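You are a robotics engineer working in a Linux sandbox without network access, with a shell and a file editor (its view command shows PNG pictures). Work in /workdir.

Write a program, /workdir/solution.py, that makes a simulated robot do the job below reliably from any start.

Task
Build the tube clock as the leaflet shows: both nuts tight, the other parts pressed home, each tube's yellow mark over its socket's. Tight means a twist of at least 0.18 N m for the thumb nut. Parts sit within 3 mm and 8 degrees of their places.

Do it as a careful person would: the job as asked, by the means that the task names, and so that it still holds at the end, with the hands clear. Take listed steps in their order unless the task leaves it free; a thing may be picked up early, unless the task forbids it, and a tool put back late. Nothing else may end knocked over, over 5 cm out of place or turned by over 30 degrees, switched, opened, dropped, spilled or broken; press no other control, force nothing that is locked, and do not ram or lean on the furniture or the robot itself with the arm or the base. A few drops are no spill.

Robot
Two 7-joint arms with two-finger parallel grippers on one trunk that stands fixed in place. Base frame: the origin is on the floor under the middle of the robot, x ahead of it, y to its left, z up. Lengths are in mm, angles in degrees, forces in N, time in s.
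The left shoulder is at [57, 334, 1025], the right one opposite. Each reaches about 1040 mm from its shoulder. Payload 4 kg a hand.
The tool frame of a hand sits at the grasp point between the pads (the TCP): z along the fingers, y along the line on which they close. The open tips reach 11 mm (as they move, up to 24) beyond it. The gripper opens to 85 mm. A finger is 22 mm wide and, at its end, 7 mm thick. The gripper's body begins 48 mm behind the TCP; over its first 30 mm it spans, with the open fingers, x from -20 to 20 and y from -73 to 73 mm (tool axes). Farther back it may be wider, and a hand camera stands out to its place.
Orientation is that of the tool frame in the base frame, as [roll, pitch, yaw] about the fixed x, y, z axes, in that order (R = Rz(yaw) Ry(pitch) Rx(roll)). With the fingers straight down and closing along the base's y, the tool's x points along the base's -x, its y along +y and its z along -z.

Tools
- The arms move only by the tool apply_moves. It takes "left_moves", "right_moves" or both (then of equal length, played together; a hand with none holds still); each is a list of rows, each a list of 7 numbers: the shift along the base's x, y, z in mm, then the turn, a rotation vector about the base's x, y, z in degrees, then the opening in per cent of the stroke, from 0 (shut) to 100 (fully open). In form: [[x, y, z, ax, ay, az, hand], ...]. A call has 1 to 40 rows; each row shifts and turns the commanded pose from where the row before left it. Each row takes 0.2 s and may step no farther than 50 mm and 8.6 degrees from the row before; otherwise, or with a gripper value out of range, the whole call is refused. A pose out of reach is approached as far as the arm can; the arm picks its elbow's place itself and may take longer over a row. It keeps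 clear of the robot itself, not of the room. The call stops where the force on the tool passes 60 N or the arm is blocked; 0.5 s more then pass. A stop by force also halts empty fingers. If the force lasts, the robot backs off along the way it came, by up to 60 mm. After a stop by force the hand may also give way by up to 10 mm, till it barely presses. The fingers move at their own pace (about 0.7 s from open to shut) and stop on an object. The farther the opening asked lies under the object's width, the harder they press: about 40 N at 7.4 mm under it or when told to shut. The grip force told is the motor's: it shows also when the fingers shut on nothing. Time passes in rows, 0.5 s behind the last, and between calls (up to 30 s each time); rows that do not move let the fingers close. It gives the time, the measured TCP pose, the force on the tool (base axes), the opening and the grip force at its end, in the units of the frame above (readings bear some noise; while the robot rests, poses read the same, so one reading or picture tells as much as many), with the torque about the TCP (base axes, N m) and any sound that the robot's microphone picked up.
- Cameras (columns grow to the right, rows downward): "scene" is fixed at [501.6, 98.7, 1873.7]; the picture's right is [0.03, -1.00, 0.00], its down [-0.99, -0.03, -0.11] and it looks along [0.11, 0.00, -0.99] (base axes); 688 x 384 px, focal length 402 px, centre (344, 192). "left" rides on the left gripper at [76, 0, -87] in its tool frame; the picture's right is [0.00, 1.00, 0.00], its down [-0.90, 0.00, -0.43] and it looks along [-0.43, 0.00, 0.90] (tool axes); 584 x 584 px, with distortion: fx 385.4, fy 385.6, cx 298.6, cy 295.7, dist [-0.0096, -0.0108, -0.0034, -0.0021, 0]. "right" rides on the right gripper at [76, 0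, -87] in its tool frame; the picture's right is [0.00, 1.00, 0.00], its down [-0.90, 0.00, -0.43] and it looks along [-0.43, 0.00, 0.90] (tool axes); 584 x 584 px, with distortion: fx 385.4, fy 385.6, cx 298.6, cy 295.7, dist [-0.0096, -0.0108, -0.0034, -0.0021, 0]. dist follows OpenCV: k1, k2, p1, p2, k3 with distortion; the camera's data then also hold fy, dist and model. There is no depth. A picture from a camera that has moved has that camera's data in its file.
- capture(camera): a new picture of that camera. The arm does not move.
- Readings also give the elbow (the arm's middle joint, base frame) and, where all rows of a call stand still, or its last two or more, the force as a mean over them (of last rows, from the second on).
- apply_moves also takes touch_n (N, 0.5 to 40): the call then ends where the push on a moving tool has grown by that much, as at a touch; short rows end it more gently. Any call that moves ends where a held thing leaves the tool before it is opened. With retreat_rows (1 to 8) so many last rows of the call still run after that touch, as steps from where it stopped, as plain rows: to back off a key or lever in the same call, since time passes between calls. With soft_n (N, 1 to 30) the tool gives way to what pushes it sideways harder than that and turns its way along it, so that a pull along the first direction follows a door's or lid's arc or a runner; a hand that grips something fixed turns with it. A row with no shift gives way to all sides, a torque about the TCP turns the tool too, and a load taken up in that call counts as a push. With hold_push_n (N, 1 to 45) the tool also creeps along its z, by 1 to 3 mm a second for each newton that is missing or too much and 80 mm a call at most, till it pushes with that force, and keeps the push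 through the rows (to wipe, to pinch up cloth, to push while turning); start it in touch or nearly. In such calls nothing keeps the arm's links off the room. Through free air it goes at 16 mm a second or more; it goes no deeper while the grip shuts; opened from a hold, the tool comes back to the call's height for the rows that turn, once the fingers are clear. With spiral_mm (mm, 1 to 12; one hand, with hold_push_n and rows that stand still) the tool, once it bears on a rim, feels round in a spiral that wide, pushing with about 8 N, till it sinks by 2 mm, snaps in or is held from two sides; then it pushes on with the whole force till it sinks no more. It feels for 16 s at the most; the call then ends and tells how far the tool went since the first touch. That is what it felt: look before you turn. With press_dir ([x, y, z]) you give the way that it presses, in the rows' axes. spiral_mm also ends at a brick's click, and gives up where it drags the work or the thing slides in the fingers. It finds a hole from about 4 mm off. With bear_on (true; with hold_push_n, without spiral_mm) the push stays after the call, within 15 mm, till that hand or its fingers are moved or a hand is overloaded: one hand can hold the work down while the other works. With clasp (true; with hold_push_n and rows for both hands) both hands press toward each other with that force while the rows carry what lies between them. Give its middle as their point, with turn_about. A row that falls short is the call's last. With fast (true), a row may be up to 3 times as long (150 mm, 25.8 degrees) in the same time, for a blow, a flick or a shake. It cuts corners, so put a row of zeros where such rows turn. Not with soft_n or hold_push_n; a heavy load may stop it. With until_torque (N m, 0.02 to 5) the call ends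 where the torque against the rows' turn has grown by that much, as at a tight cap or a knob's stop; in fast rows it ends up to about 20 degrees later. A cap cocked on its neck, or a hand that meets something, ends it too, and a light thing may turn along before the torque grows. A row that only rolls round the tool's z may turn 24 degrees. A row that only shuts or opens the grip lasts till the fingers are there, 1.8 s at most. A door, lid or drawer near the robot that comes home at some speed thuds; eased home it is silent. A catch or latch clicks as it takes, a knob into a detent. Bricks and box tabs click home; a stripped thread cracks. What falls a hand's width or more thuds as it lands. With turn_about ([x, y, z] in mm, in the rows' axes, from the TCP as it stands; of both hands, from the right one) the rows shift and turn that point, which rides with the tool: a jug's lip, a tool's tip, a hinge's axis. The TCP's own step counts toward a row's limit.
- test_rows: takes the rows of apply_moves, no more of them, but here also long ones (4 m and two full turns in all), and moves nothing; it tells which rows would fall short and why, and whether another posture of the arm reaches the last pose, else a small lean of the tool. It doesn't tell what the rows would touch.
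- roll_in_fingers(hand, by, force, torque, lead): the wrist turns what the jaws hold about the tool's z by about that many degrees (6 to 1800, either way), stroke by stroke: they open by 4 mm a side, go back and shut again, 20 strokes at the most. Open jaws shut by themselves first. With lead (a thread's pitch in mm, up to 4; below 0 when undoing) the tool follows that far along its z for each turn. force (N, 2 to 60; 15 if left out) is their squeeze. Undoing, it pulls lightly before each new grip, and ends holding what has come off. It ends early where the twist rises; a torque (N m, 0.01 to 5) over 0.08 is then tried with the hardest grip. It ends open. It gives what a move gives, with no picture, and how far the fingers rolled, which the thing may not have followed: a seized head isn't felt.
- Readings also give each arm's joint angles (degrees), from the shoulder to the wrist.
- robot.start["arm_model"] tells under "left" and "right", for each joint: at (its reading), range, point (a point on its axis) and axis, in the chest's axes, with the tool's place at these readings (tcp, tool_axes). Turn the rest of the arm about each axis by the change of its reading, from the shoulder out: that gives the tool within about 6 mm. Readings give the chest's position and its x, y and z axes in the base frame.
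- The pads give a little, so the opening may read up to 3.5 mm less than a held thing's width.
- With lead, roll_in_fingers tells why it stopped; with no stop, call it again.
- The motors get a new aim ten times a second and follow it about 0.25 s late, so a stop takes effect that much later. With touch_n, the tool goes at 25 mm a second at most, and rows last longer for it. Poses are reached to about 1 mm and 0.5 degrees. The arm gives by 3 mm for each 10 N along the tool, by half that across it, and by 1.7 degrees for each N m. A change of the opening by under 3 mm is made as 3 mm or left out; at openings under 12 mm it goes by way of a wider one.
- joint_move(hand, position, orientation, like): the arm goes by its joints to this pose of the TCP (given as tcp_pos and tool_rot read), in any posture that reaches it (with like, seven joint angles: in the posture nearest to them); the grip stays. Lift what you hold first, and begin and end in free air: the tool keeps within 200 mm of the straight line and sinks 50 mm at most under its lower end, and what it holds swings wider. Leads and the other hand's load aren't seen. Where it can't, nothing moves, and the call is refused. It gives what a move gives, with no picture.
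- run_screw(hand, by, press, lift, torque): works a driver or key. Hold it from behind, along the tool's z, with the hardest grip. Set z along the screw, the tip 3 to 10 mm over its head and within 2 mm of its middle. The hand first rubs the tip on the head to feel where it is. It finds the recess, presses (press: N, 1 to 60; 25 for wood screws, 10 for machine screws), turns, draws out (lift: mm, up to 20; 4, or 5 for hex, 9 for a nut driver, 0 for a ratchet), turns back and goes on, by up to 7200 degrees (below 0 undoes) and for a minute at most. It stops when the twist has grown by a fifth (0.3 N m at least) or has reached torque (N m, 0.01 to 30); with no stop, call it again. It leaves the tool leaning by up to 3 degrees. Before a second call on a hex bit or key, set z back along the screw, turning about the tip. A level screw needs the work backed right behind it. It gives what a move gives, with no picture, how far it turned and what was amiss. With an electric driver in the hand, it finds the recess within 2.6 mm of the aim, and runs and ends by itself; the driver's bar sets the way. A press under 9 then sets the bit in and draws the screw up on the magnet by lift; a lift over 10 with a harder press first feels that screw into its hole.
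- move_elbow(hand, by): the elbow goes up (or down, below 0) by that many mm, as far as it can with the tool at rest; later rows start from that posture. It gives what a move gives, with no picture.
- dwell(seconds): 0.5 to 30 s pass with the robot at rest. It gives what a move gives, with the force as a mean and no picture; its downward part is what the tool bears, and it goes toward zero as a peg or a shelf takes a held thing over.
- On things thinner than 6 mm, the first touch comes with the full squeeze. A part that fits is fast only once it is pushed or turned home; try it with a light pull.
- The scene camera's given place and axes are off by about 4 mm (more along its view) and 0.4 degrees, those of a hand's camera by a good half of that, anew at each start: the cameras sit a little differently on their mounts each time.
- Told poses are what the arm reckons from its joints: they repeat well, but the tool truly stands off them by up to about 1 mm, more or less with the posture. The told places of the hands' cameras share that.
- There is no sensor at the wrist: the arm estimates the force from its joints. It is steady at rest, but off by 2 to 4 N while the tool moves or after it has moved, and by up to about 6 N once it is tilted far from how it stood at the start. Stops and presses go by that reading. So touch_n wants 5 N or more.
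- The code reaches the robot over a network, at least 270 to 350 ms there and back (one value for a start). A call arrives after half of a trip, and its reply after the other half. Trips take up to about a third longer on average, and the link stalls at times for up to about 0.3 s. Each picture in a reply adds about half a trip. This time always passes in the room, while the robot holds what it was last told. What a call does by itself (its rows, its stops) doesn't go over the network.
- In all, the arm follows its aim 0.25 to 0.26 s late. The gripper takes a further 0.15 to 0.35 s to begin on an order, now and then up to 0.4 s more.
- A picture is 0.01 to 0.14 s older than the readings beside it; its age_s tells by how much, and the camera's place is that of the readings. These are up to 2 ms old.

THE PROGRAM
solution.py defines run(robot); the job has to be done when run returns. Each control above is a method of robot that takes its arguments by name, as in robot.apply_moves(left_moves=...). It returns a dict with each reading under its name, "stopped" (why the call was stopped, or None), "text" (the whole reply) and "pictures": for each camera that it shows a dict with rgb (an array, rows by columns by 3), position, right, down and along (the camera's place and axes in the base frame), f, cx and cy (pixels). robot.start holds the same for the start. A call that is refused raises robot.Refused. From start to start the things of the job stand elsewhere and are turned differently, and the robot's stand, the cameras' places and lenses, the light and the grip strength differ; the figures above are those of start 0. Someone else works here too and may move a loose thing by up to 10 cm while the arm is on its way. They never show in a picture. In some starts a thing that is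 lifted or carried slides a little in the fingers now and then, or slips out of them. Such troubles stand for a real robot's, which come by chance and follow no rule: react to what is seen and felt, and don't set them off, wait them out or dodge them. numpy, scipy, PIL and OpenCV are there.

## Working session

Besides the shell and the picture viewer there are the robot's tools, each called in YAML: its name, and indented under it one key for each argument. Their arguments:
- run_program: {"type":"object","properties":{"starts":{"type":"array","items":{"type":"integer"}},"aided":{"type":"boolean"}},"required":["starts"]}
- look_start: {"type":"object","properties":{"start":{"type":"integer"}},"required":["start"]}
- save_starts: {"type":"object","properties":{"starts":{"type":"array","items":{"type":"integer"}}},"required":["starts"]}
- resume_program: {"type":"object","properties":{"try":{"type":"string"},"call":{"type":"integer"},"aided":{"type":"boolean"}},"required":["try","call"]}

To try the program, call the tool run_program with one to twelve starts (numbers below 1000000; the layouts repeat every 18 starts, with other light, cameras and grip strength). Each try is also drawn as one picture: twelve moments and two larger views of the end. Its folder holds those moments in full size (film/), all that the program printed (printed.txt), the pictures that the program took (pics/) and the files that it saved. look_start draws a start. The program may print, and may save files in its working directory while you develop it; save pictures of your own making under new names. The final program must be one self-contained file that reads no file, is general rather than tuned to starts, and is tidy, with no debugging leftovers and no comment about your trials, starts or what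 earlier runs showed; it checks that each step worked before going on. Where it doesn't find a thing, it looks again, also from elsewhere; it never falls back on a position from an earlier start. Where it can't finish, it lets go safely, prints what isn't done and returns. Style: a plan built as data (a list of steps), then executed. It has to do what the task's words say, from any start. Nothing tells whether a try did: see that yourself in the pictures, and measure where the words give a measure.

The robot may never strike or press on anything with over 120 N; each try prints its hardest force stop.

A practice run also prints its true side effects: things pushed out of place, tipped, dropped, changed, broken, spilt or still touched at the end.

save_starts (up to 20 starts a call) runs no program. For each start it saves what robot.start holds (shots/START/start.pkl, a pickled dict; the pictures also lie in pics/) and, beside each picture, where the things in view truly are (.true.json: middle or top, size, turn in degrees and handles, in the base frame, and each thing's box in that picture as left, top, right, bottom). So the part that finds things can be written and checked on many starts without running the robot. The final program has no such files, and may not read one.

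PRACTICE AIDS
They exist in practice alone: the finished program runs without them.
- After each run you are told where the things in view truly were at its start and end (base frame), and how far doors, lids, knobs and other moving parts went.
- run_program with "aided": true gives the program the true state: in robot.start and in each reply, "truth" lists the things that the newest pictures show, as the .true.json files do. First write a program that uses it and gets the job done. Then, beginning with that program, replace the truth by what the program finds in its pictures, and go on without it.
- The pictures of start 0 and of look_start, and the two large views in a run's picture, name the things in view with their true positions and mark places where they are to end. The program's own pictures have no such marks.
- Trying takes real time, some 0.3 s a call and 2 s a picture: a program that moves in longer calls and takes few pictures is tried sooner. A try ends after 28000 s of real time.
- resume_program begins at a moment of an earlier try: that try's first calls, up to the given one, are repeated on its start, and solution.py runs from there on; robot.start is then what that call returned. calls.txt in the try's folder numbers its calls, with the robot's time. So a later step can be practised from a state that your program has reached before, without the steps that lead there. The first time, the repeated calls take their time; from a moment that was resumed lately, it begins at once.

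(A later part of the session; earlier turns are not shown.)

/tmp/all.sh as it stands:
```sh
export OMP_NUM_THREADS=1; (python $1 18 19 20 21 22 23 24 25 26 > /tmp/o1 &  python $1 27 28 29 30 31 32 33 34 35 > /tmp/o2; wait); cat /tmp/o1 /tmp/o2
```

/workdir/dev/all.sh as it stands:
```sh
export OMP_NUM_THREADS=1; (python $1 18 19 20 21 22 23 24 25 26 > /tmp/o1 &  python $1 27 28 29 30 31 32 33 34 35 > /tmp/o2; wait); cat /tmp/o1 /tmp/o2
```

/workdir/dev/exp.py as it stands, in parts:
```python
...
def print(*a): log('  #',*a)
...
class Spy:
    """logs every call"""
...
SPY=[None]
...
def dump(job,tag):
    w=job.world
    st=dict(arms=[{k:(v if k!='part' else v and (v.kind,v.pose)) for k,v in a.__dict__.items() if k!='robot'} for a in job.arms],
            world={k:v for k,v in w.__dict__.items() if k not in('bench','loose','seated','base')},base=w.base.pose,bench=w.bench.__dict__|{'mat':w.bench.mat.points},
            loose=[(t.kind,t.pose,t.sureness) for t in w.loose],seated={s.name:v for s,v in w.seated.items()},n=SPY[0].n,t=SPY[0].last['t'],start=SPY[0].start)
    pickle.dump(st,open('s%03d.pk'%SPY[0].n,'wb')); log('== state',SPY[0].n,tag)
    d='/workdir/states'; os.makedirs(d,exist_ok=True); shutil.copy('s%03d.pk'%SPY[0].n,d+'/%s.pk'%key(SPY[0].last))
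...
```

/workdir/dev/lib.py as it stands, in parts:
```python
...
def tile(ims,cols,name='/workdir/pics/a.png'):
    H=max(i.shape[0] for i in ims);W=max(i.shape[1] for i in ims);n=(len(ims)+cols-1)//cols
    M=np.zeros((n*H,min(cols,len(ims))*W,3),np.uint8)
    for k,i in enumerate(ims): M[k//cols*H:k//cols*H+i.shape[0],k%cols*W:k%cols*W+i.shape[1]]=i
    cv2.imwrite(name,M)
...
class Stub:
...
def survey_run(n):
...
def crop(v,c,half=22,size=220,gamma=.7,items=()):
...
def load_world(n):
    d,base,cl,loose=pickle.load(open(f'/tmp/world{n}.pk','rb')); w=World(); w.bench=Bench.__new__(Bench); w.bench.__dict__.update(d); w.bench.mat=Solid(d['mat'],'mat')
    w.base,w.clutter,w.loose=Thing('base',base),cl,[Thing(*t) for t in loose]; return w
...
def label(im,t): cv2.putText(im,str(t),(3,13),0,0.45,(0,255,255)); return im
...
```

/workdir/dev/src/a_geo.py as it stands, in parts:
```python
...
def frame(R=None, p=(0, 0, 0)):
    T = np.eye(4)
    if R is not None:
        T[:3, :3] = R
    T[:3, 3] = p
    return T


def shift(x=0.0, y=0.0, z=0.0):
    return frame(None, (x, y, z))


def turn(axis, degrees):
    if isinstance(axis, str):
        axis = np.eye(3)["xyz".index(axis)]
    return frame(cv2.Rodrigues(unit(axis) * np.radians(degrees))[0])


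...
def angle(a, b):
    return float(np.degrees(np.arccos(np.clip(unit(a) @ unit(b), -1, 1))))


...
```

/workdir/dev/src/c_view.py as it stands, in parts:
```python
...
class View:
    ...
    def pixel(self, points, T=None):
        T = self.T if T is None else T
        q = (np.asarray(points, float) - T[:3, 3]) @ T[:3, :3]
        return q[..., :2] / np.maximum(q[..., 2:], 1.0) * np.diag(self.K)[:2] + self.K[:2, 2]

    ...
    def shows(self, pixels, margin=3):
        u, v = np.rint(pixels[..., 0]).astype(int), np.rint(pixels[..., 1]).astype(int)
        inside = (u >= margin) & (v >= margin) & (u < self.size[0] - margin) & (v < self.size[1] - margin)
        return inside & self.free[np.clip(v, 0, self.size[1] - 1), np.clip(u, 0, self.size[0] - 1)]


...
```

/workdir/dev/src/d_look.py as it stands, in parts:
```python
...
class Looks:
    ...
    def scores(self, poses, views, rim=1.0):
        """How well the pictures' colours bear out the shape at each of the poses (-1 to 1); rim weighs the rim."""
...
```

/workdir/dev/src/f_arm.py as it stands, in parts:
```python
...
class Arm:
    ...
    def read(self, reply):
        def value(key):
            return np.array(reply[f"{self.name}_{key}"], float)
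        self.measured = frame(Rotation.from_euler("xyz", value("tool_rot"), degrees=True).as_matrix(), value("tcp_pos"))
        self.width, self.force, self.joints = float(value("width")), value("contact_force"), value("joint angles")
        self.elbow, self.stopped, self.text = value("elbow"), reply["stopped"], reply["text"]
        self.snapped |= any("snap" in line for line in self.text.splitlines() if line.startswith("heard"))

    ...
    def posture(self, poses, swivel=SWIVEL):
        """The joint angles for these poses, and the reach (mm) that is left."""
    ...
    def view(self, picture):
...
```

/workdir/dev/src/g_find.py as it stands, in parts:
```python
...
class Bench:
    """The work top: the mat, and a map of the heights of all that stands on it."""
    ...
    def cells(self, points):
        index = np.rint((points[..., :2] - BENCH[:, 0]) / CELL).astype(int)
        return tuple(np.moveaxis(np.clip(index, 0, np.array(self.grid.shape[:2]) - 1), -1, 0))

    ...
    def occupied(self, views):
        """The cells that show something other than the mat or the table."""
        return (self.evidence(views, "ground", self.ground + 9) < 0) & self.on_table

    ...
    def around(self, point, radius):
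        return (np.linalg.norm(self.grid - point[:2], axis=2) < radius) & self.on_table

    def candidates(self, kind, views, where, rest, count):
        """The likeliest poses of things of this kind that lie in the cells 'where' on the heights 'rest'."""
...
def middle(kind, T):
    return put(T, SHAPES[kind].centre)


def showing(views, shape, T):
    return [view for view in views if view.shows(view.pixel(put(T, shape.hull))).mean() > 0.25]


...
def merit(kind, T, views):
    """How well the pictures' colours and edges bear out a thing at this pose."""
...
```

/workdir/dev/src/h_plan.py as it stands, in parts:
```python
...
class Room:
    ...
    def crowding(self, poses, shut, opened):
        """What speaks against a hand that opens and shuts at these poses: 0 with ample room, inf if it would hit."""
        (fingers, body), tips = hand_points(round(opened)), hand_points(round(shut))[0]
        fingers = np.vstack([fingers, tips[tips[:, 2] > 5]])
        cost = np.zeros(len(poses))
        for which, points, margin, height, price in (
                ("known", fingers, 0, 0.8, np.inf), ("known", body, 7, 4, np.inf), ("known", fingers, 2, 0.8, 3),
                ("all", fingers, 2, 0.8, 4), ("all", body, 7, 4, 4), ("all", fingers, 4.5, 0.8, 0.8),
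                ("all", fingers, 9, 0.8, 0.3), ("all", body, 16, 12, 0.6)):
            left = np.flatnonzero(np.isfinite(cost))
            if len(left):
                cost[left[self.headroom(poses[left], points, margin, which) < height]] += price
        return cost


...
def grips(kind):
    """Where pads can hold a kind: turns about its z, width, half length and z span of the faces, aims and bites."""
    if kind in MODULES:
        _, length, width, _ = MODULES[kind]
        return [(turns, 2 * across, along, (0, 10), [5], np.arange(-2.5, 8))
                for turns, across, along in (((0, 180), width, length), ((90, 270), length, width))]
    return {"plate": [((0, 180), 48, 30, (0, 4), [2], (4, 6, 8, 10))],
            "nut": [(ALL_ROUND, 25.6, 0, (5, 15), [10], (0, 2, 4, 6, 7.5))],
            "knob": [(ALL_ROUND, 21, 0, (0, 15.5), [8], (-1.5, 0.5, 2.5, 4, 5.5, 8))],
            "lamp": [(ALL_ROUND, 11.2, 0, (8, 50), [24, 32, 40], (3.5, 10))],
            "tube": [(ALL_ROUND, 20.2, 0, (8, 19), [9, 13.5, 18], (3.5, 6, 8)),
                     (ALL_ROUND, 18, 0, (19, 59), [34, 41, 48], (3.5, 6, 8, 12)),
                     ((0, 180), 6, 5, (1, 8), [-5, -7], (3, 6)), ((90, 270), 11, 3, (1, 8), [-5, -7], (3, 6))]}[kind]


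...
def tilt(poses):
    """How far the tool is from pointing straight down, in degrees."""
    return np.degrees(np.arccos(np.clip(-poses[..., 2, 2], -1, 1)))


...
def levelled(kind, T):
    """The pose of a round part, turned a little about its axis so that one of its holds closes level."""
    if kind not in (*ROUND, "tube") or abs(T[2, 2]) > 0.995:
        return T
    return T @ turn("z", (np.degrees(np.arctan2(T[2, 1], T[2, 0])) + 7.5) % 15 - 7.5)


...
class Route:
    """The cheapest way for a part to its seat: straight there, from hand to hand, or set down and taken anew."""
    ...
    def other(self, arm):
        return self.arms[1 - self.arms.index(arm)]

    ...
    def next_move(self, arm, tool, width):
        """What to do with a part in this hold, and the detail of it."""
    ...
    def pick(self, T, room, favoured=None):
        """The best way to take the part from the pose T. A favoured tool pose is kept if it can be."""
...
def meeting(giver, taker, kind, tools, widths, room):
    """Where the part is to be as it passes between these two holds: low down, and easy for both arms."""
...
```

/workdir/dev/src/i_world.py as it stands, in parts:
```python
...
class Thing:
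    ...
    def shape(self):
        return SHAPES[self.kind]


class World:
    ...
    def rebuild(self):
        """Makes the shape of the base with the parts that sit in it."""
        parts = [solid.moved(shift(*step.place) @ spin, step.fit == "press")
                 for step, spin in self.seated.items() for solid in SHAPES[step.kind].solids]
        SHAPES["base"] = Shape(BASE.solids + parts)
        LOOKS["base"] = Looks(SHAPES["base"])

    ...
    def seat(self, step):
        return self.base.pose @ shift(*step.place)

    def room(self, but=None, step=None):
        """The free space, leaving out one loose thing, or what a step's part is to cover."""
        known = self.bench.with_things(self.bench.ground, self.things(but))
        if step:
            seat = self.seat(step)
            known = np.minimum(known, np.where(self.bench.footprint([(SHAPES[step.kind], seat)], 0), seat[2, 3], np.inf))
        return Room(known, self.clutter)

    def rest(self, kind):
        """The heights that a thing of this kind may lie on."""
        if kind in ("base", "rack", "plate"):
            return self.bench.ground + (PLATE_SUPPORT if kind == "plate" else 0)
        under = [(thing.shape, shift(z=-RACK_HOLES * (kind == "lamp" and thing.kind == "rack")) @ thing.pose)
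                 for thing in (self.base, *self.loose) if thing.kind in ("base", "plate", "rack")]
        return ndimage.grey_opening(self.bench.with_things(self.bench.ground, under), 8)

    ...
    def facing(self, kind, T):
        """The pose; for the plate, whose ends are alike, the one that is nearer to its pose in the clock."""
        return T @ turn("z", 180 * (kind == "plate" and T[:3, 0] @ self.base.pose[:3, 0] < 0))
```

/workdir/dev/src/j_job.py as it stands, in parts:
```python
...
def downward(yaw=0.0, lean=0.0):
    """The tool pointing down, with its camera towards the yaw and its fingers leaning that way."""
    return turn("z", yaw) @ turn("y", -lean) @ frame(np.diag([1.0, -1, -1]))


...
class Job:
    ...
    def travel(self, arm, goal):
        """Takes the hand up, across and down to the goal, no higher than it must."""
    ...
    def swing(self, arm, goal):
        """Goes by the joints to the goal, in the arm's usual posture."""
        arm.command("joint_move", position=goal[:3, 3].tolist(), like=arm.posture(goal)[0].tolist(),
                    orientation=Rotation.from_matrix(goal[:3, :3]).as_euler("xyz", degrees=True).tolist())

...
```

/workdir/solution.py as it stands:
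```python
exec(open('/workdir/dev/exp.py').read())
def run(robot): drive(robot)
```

```bash
cd /workdir && cat dev/test_stock.py dev/test_route.py; cat > dev/t_post.py <<'E'
exec(open('/workdir/dev/exp.py').read())
def run(robot):
    SPY[0]=Spy(robot); job=Job(SPY[0])
    for arm in job.arms:
        place = shift(420, arm.side * 480, 1060) @ downward()
        job.travel(arm,place); builtins.print(arm.joints,arm.posture(place)[0].round(),round(arm.swivel))
        try: job.swing(arm,place)
        except Trouble as e: builtins.print(e)
        builtins.print(arm.joints,round(arm.swivel),SPY[0].last['t'],arm.text[:200] if arm.stopped else '')
E
cp solution.py dev/stub.py; cp dev/t_post.py solution.py
```

```text
exec(open('/workdir/dev/lib.py').read())
for n in map(int,sys.argv[1:]):
    t0=time.time()
    arms,S,C,T=survey_run(n); vs=[a.view(p['pic']) for a,p in S]
    w=World(); w.take_stock(vs,COUNTS); t1=time.time()
    pickle.dump((w.bench.__dict__|{'mat':w.bench.mat.points},w.base,w.clutter,[(t.kind,t.pose,t.sureness) for t in w.loose]),open(f'/tmp/world{n}.pk','wb'))
    s='%d %ds '%(n,t1-t0)
    for t in w.loose:
        tr=np.array([q['centre'] for q in T if t.kind in q['name']] or [middle(t.kind,t.pose)])
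        e=np.linalg.norm(tr-middle(t.kind,t.pose),axis=1).min()
        if e>4 or t.sureness<0.7: s+=' %s%.0f(%.0f)'%(t.kind,100*t.sureness,e)
    print(s,len(w.loose),flush=True)
    r=w.room(); im=np.dstack([r.maps['known']-750,r.maps['known']-750,w.clutter-750])*3
    cv2.imwrite(f'/tmp/map{n}.png',np.clip(im[::-1,::-1],0,255).astype(np.uint8))
exec(open('/workdir/dev/lib.py').read())
for n in map(int,sys.argv[1:]):
    t0=time.time()
    R=glob.glob(f'/workdir/runs/0[01][019]_start{n}')[0]
    rb=Stub(pickle.load(open(R+'/start.pkl','rb'))); arms=[Arm(rb,'left'),Arm(rb,'right')]
    w=load_world(n); s=''
    w.base=frame(turn('z',-90)[:3,:3],(*w.base[:2,3],762))
    for t in w.loose:
        if t.kind=='plate' and t.pose[:3,0]@w.base[:3,0]<0: t.pose=t.pose@turn('z',180)
        if t.kind!='rack' and t.kind!='lamp':
            u=put(t.pose,t.shape.hull); f=(u[:,2]-w.rest(t.kind)[w.bench.cells(u)]).min()
            if f<4: t.pose=shift(z=-f)@t.pose
    for st in PLAN:
        goal=w.base@shift(*st.place); r=Route(arms,st.kind,goal,w.room(step=st))
        c=[(*r.pick(t.pose,w.room(t)),t) for t in w.loose if t.kind==st.kind]
        cost,arm,k,_,gape,t=min(c,key=lambda x:x[0]); w.loose.remove(t); s+=' %s'%st.kind[:2]
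        if arm is None: s+='!!!%s'%middle(t.kind,t.pose)[:2].astype(int); w.seated[st]=np.eye(4); continue
        H=r.holds; s+='%.0f:%s%.0f'%(cost,arm.name[0].upper(),tilt(levelled(t.kind,t.pose)@H.tools[k]))
        s+={16:'',10:'g',6:'G'}[gape]+('p' if H.widths[k]<11.1 else '')
        for _ in range(5):
            m,d=r.next_move(arm,H.tools[k],H.widths[k])
            if m=='seat': s+='/%.0f'%tilt(H.tools[k]); break
            if m=='pass':
                M=meeting(arm,r.other(arm),t.kind,(H.tools[k],H.tools[d]),(H.widths[k],H.widths[d]),w.room()); arm=r.other(arm); k=d; s+='>'+arm.name[0].upper()
                if M[2,3]>945: s+='^'
            else: arm=arms[r.next_arm]; k=r.next_hold; s+='_'+arm.name[0].upper()
        w.seated[st]=np.eye(4)
        if cost<1.5 or st.kind=='tube' and cost<6.5: s=s[:s.rindex(' ')]+' .'
    print(n-18,round(time.time()-t0),s,flush=True)
```

run_program:
  starts: [6,24]

```text
start 6: the program ran to its end; ended at 25 s after 4 calls; force stops 0; side effects: none; picture: runs/018_start6/film.png
truly, at the start (base frame, mm): cover plate middle [717.0, -220.0, 776.0], turned -90.0 degrees; driver module middle [756.0, 90.0, 770.0], turned 37.0 degrees; timer module middle [759.0, -2.0, 769.0], turned 38.0 degrees; power module middle [633.0, -357.0, 773.0], turned -67.0 degrees; thumb nut middle [528.0, 28.0, 769.0], turned -67.0 degrees; setting knob middle [525.0, -73.0, 770.0], turned 165.0 degrees; colon lamp middle [562.0, 264.0, 793.0], turned -90.0 degrees; thumb nut middle [505.0, -194.0, 769.0], turned 4.0 degrees; setting knob middle [589.0, -112.0, 770.0], turned -102.0 degrees; colon lamp middle [632.0, 264.0, 793.0], turned -90.0 degrees; number tube middle [594.0, 375.0, 772.0], turned -170.0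 degrees; number tube middle [731.0, 275.0, 772.0], turned -128.0 degrees; number tube middle [512.0, 384.0, 772.0], turned -171.0 degrees; number tube middle [708.0, 352.0, 772.0], turned 74.0 degrees; number tube middle [575.0, 145.0, 772.0], turned -22.0 degrees; number tube middle [668.0, 340.0, 772.0], turned -163.0 degrees
truly, at the end (base frame, mm): cover plate middle [717.0, -220.0, 776.0], turned -90.0 degrees; driver module middle [756.0, 90.0, 770.0], turned 37.0 degrees; timer module middle [759.0, -2.0, 769.0], turned 38.0 degrees; power module middle [633.0, -357.0, 773.0], turned -67.0 degrees; thumb nut middle [528.0, 28.0, 769.0], turned -67.0 degrees; setting knob middle [525.0, -73.0, 770.0], turned 165.0 degrees; colon lamp middle [562.0, 264.0, 793.0], turned -90.0 degrees; thumb nut middle [505.0, -194.0, 769.0], turned 4.0 degrees; setting knob middle [589.0, -112.0, 770.0], turned -102.0 degrees; colon lamp middle [632.0, 264.0, 793.0], turned -90.0 degrees; number tube middle [594.0, 375.0, 772.0], turned -170.0 degrees; number tube middle [731.0, 275.0, 772.0], turned -128.0 degrees; number tube middle [512.0, 384.0, 772.0], turned -171.0 degrees; number tube middle [708.0, 352.0, 772.0], turned 74.0 degrees; number tube middle [575.0, 145.0, 772.0], turned -22.0 degrees; number tube middle [668.0, 340.0, 772.0], turned -163.0 degrees
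[109.6 -17.3 120.7  92.2  14.8  79.1   9.3] [-75.  26. -78.  91.  26.  84.  -5.] 18
[-71.1  26.1 -72.9  89.7  25.2  82.9  -3.5] 34 15.1 
[-17.   11.3   7.7  91.   -1.8  77.8  24.8] [-75.  26. -78.  91.  26.  84.  -5.] -1
[-71.   26.3 -72.8  89.3  25.1  83.4  -3. ] 34 25.2

start 24: the program ran to its end; ended at 26 s after 4 calls; force stops 0; side effects: none; picture: runs/018_start24/film.png
truly, at the start (base frame, mm): cover plate middle [717.0, -220.0, 776.0], turned -90.0 degrees; driver module middle [756.0, 90.0, 770.0], turned 37.0 degrees; timer module middle [759.0, -2.0, 769.0], turned 38.0 degrees; power module middle [633.0, -357.0, 773.0], turned -67.0 degrees; thumb nut middle [528.0, 28.0, 769.0], turned -67.0 degrees; setting knob middle [525.0, -73.0, 770.0], turned 165.0 degrees; colon lamp middle [562.0, 264.0, 793.0], turned -90.0 degrees; thumb nut middle [505.0, -194.0, 769.0], turned 3.0 degrees; setting knob middle [589.0, -112.0, 770.0], turned -102.0 degrees; colon lamp middle [632.0, 264.0, 793.0], turned -90.0 degrees; number tube middle [594.0, 375.0, 772.0], turned -170.0 degrees; number tube middle [731.0, 275.0, 772.0], turned -128.0 degrees; number tube middle [512.0, 384.0, 772.0], turned -171.0 degrees; number tube middle [708.0, 352.0, 772.0], turned 74.0 degrees; number tube middle [575.0, 144.0, 772.0], turned -22.0 degrees; number tube middle [668.0, 339.0, 772.0], turned -163.0 degrees
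truly, at the end (base frame, mm): cover plate middle [717.0, -220.0, 776.0], turned -90.0 degrees; driver module middle [756.0, 90.0, 770.0], turned 37.0 degrees; timer module middle [759.0, -2.0, 769.0], turned 38.0 degrees; power module middle [633.0, -357.0, 773.0], turned -67.0 degrees; thumb nut middle [528.0, 28.0, 769.0], turned -67.0 degrees; setting knob middle [525.0, -73.0, 770.0], turned 165.0 degrees; colon lamp middle [562.0, 264.0, 793.0], turned -90.0 degrees; thumb nut middle [505.0, -194.0, 769.0], turned 3.0 degrees; setting knob middle [589.0, -112.0, 770.0], turned -102.0 degrees; colon lamp middle [632.0, 264.0, 793.0], turned -90.0 degrees; number tube middle [594.0, 375.0, 772.0], turned -170.0 degrees; number tube middle [731.0, 275.0, 772.0], turned -128.0 degrees; number tube middle [512.0, 384.0, 772.0], turned -171.0 degrees; number tube middle [708.0, 352.0, 772.0], turned 74.0 degrees; number tube middle [575.0, 144.0, 772.0], turned -22.0 degrees; number tube middle [668.0, 339.0, 772.0], turned -163.0 degrees
[109.3 -17.1 120.6  92.7  14.9  78.7   9.1] [-75.  26. -78.  91.  26.  84.  -5.] 18
[-71.4  26.3 -73.3  89.7  25.3  82.8  -3.1] 34 15.0 
[-4.5 11.4 22.4 91.5 -4.2 78.  27.3] [-75.  26. -78.  91.  26.  84.  -5.] -5
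[-70.7  26.1 -72.5  89.4  25.2  83.3  -3.2] 34 26.0
```

```bash
cd /workdir && cp dev/stub.py solution.py && sed -i 's/,w.base,w.clutter/,w.base.pose,w.clutter/' dev/test_stock.py && time bash dev/all.sh dev/test_stock.py
```

```text
18 48s  18
19 52s  18
20 47s  18
21 46s  18
22 59s  tube92(5) power87(4) 18
23 46s  tube73(5) 18
24 45s  timer95(5) nut70(5) 18
25 46s  18
26 51s  nut61(7) 18
27 48s  nut76(5) 18
28 49s  nut80(7) nut72(122) 18
29 57s  18
30 50s  18
31 50s  18
32 48s  tube67(1) 18
33 47s  18
34 48s  tube68(4) 18
35 52s  18
real	7m35.325s
user	14m47.088s
sys	0m3.358s
```

```bash
cd /workdir && python - <<'E'
p='dev/src/h_plan.py'; s=open(p).read()
s=s.replace("return [(turns, 2 * across, along, (0, 10), [5], np.arange(-2.5, 8))","return [(turns, 2 * across, along, (0, 10), [5, 8], np.arange(-2.5, 8))")
s=s.replace('''("all", fingers, 2, 0.8, 4), ("all", body, 7, 4, 4), ("all", fingers, 4.5, 0.8, 0.8),''','''("all", fingers, 2, 0.8, 8), ("all", body, 7, 4, 8), ("all", fingers, 4.5, 0.8, 0.8),''')
open(p,'w').write(s)
E
cat > dev/test_route.py <<'E'
exec(open('/workdir/dev/lib.py').read())
for n in map(int,sys.argv[1:]):
    t0=time.time()
    R=glob.glob(f'/workdir/runs/0[01][019]_start{n}')[0]
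    rb=Stub(pickle.load(open(R+'/start.pkl','rb'))); arms=[Arm(rb,'left'),Arm(rb,'right')]
    w=load_world(n); s=''; hard=[]
    w.base.pose=frame(turn('z',-90)[:3,:3],(min(w.base.pose[0,3],690),w.base.pose[1,3],762))
    for t in w.loose:
        t.pose=w.facing(t.kind,t.pose)
        if t.kind!='rack' and t.kind!='lamp':
            u=put(t.pose,t.shape.hull); f=(u[:,2]-w.rest(t.kind)[w.bench.cells(u)]).min()
            if f<4: t.pose=shift(z=-f)@t.pose
    for st in PLAN:
        r=Route(arms,st.kind,w.seat(st),w.room(step=st))
        c=[(*r.pick(t.pose,w.room(t)),t) for t in w.loose if t.kind==st.kind]
        cost,arm,k,_,gape,t=min(c,key=lambda x:x[0]); s+=' %s'%st.kind[:2]
        if cost>9: hard.append((st.kind,t.pose,cost,w.room().maps))
        w.loose.remove(t)
        if arm is None: s+='!!!%s'%middle(t.kind,t.pose)[:2].astype(int)
        else:
          H=r.holds; s+='%.0f:%s%.0f'%(cost,arm.name[0].upper(),tilt(levelled(t.kind,t.pose)@H.tools[k]))
          s+={16:'',10:'g',6:'G'}[gape]+('p' if H.widths[k]<11.1 else '')
          for _ in range(5):
            m,d=r.next_move(arm,H.tools[k],H.widths[k])
            if m=='seat': s+='/%.0f'%tilt(H.tools[k]); break
            if m=='pass':
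                M=meeting(arm,r.other(arm),t.kind,(H.tools[k],H.tools[d]),(H.widths[k],H.widths[d]),w.room()); arm=r.other(arm); k=d; s+='>'+arm.name[0].upper()
                if M[2,3]>945: s+='^'
            else: arm=arms[r.next_arm]; k=r.next_hold; s+='_'+arm.name[0].upper()
        w.seated[st]=np.eye(4); w.rebuild()
        if cost<1.5 or st.kind=='tube' and cost<6.5: s=s[:s.rindex(' '+st.kind[:2])]+' .'
    pickle.dump(hard,open(f'/tmp/hard{n}.pk','wb'))
    print(n-18,round(time.time()-t0),s,flush=True)
E
(bash dev/all.sh dev/test_route.py > /tmp/route.txt 2>&1 &) ; sleep 570; cat /tmp/o1 /tmp/o2
```

```text
0 27  dr5:R0_L/0 ti12:R14>L_L/0 . . . . . . . . . . . tu7:L15>R/0 tu19:L15g>R>L^/0 tu20:L15g>R>L/0
1 43  . . po6:R17/30 . . . . . . . . . tu7:L15>R/0 tu9:L3>R>L/0 tu8:L5>R^>L/0 tu10:R16>L^>R/0
2 25  . . po2:R15/15 . . . . . . . . . tu8:L2>R>L/0 tu9:L2>R>L/0 tu13:L3g>R/0 tu19:L16>R>L/0
3 18  dr!!![848 -14] ti7:R1_L/15 . . nu5:R2_L/0 . . kn3:R9/15 . . . . . . tu7:L23>R/0 tu10:L0>R>L/15
4 8  . . . . nu2:L21/0 . . . . . . . . . tu!!![662 161] tu!!![547 364]
5 16  . ti2:R15/15 po9:R4>L/15 . . . . . . . . tu10:L16>R>L/0 tu11:L1g>R>L/0 tu23:L0G>R>L/0 tu22:L9>R/0 tu24:L15g>R/0
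6 16  dr2:L8/15 ti10:L25g_L/0 . . . . . . . . . tu7:L1g>R/15 . . tu21:L0Gp>R/0 tu!!![574 144]
7 11  . ti2:R15/15 po11:R1>L/15 . nu3:L3g/0 nu7:R11_R/0 . . . . . . . tu7:R15>L/0 tu13:L15>R/0 tu20:L29>R>L/0
8 23  . . . . nu5:R6_L/0 nu24:R22>L_R/0 . . . . . . . . tu9:L0>R>L/0 tu!!![755  93]
9 38  . ti7:R1_L/0 po2:R15/15 . . nu22:L23g_R/0 . . . . . tu8:L7g>R/15 . tu9:L0>R>L/0 tu9:R0>L>R/0 tu20:L0p>R/0
10 10  dr4:L21/15 . po2:R15/15 pl2:R30/30 nu5:R8_L/0 nu19:R48G/0 . kn!!![ 700 -395] . . . . . tu9:L15>R/0 tu10:L0Gp>R/0 tu21:L3Gp>R/0
11 23  dr2:L16/15 ti3:R15g/15 po6:R15>L/0 . . . . . . . . . . . tu9:L0>R>L/0 tu12:L15>R^>L/0
12 13  . ti8:R6_L/0 po5:R1_R/0 . . . . . . . . . . . . tu7:L15>R/0
13 16  dr9:R23_L/0 . . . . nu!!![749  34] . . . . . . . tu10:L1>R>L/0 tu9:L2g>R>L/0 tu!!![591 388]
14 20  . . . . . . . . . . . . . tu8:L4>R>L/0 tu15:L15G>R>L/0 tu!!![597 322]
15 7  dr5:R1_L/0 ti3:R15/15 po2:R15/15 . . nu!!![774 103] . . . . . . tu7:L29>R/15 tu7:L30>R/15 tu!!![648 262] tu!!![667 317]
16 29  dr3:L1G/0 . . . nu5:R2_L/0 nu5:R9_R/0 . . . . . . . tu9:L11>R>L^/0 . tu22:L3>R/0
17 14  dr2:L16/15 ti2:R14/15 po10:R15>L/0 . . . . . . . . . . tu8:L15>R/0 tu12:L15>R>L/0 tu!!![794 144]
```

```bash
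cd /workdir && cat > dev/x.py <<'E'
exec(open('/workdir/dev/lib.py').read())
ims=[]
for n in range(18,36):
    hard=[h for h in pickle.load(open(f'/tmp/hard{n}.pk','rb')) if h[2]>14]
    if not hard: continue
    arms,S,C,T=survey_run(n); vs=[a.view(p['pic']) for a,p in S]
    for kind,P,cost,maps in hard:
        c=middle(kind,P); v=min((v for v in vs if v.shows(v.pixel(c),30)),key=lambda v:np.linalg.norm((v.eye-c)[:2]))
        S_=196; X,Y=np.meshgrid(c[1]+np.linspace(65,-65,S_),c[0]+np.linspace(65,-65,S_)); pts=np.dstack([Y,X,X*0+c[2]])
        im=cv2.remap(v.rgb,v.pixel(pts).astype(np.float32),None,cv2.INTER_CUBIC)[:,:,::-1]; im=(255*(im/255.)**.7).astype(np.uint8)
        w=Bench.__new__(Bench); w.grid=np.zeros(maps['all'].shape+(2,)); idx=w.cells(pts)
        cl=(maps['all'][idx]>maps['known'][idx]+3).astype(np.uint8); e=cl-cv2.erode(cl,np.ones((3,3)),borderValue=1); im[e>0]=(0,0,255)
        cv2.drawMarker(im,(S_//2,S_//2),(255,0,255),0,6)
        ims.append(label(im,'L%d %s %.0f %d,%d'%(n-18,kind[:2],cost,c[0],c[1])))
tile(ims,8); print(len(ims))
E
python dev/x.py
```

```text
28
```

View /workdir/pics/a.png

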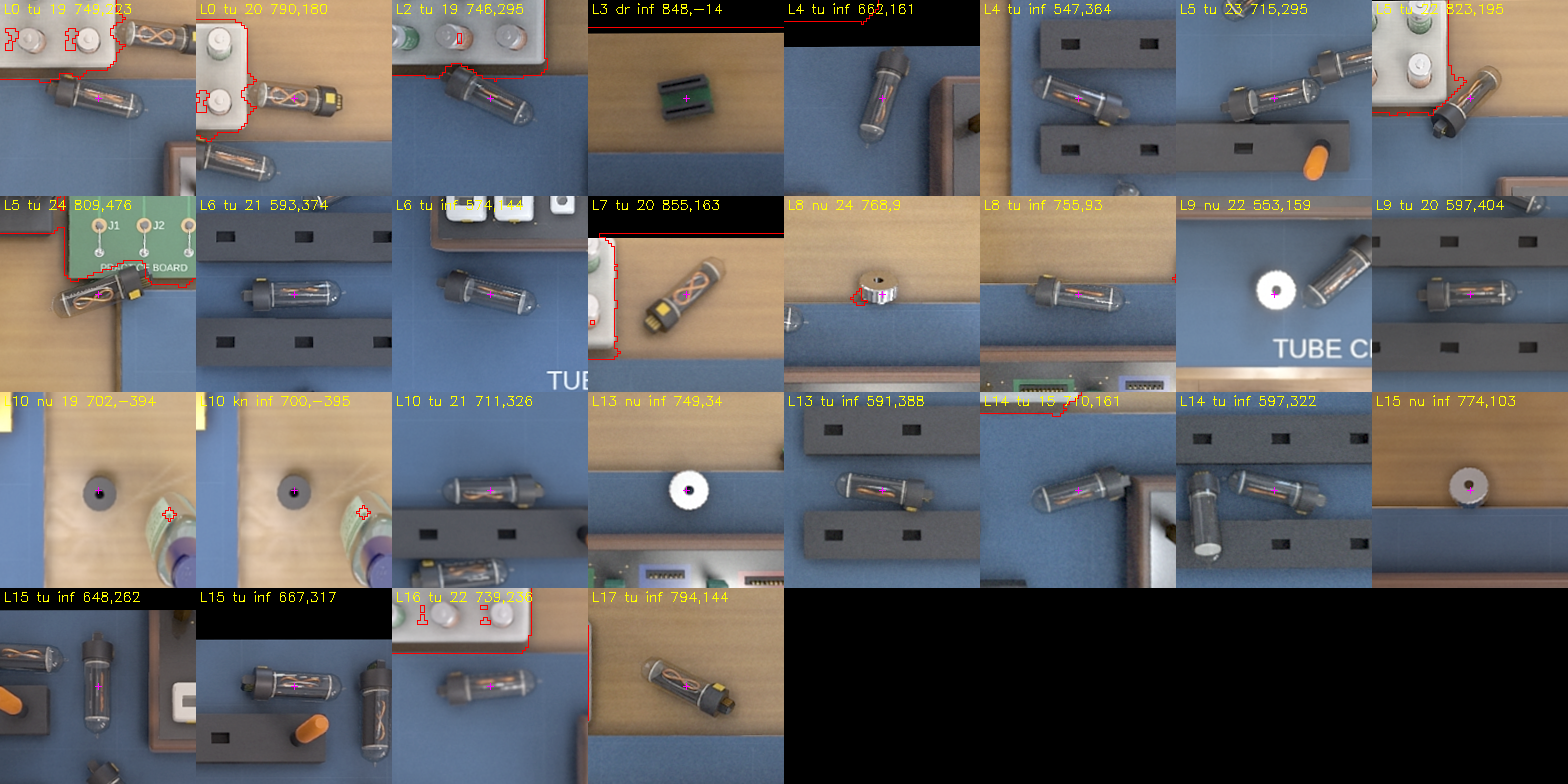

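```bash
cd /workdir && cat > dev/x.py <<'E'
exec(open('/workdir/dev/lib.py').read())
arms,S,C,T=survey_run(28); vs=[a.view(p['pic']) for a,p in S]
ims=[vs[k].rgb[:,:,::-1] for k in (8,13,12)]
tile(ims,3,'/workdir/pics/b.png')
m=[cv2.imread('/tmp/map%d.png'%n) for n in (28,18)]
top=cv2.imread('/workdir/pics/b.png'); bot=np.hstack([cv2.resize(x,(876,338)) for x in m])
cv2.imwrite('/workdir/pics/a.png',np.vstack([top,bot]))
E
python dev/x.py
```

```text
(no output)
```

View /workdir/pics/a.png

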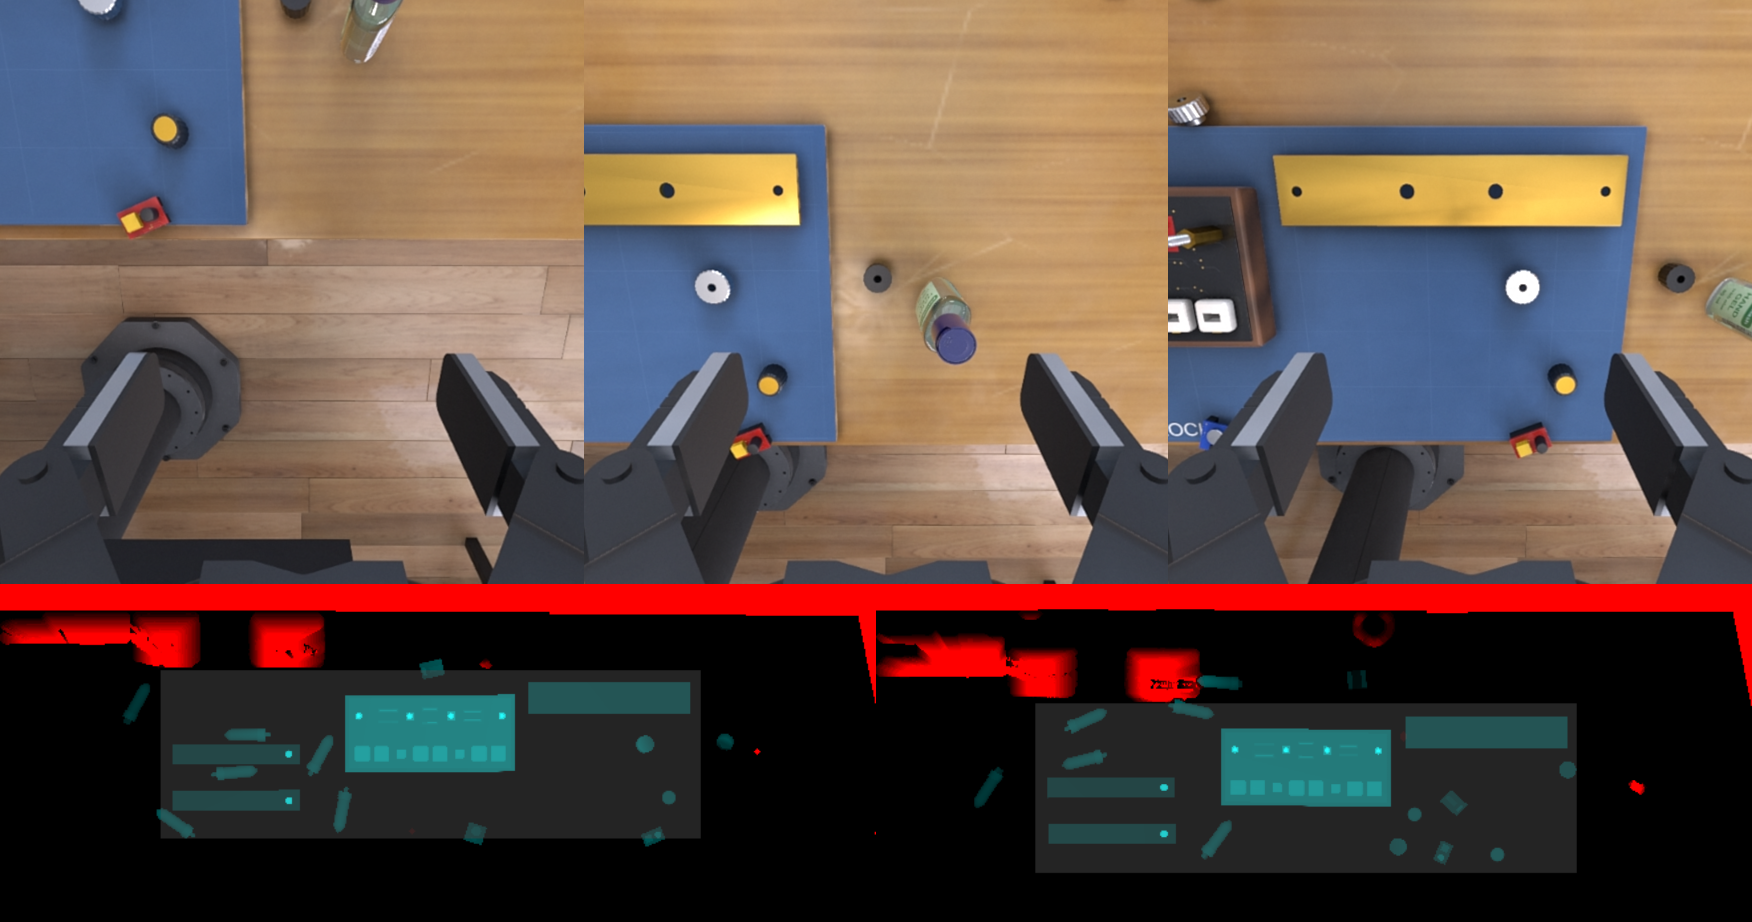

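```bash
cd /workdir && cat > dev/x.py <<'E'
exec(open('/workdir/dev/lib.py').read())
ims=[]
for n in (26,28,33,24):
    arms,S,C,T=survey_run(n); vs=[a.view(p['pic']) for a,p in S]; w=load_world(n); b=w.bench; rest=w.rest('nut')
    for t in [t for t in T if 'nut' in t['name'] and (t['tilt']>10 or n==24)]:
        c=np.array(t['centre']); f=b.candidates('nut',vs,b.around(c,10),rest,2)
        print(n,c,t['tilt'],[(middle('nut',P).round(),round(angle(P[:3,2],UP)),round(s,2)) for P,s in f],'occ',b.occupied(vs)[b.around(c,10)].mean())
        P=f[0][0]; sh=showing(vs,SHAPES['nut'],P)
        print('   colour',[round(LOOKS['nut'].scores(P[None],[v],2.5)[0],2) for v in sh],'merit',[round(merit('nut',P,[v]),2) for v in sh])
        sh=sorted(sh,key=lambda v:np.linalg.norm(v.eye-c))[:4]; cs=[a.view(p['pic']) for a,p in C]; cs=[v for v in cs if v.shows(v.pixel(c),20) and np.linalg.norm(v.eye-c)<230][:3]
        row=[label(crop(v,c,24,200,items=[(SHAPES['nut'],P)]),'%d %.0f'%(n,np.linalg.norm(v.eye-c))) for v in sh+cs]; ims+=row+[row[0]*0]*(7-len(row))
tile(ims,7)
E
python dev/x.py
```

```text
26 [771.  10. 762.] 57 [(array([769.,  10., 768.]), 88, np.float64(0.61))] occ 0.6282051282051282
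   colour [np.float64(0.44), np.float64(0.5)] merit [np.float64(0.62), np.float64(0.61)]
28 [822. -35. 762.] 54 [(array([821., -34., 761.]), 85, np.float64(0.55)), (array([818., -36., 767.]), 74, np.float64(0.54))] occ 0.7051282051282052
   colour [np.float64(0.53), np.float64(0.39), np.float64(0.44)] merit [np.float64(0.66), np.float64(0.54), np.float64(0.6)]
33 [774. 103. 759.] 24 [(array([774., 104., 760.]), 27, np.float64(0.97))] occ 1.0
   colour [np.float64(0.56), np.float64(0.53), np.float64(0.63)] merit [np.float64(0.91), np.float64(0.9), np.float64(0.99)]
24 [528.  28. 769.] 0 [(array([525.,  27., 773.]), 27, np.float64(0.7))] occ 1.0
   colour [np.float64(0.44), np.float64(0.33), np.float64(0.48), np.float64(0.45), np.float64(0.45)] merit [np.float64(0.65), np.float64(0.66), np.float64(0.76), np.float64(0.71), np.float64(0.56)]
24 [ 505. -194.  769.] 0 [(array([ 503., -192.,  770.]), 13, np.float64(0.83)), (array([ 508., -196.,  780.]), 72, np.float64(0.53))] occ 0.9358974358974359
   colour [np.float64(0.61), np.float64(0.56), np.float64(0.44), np.float64(0.38), np.float64(0.49)] merit [np.float64(0.83), np.float64(0.95), np.float64(0.67), np.float64(0.6), np.float64(0.67)]
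```

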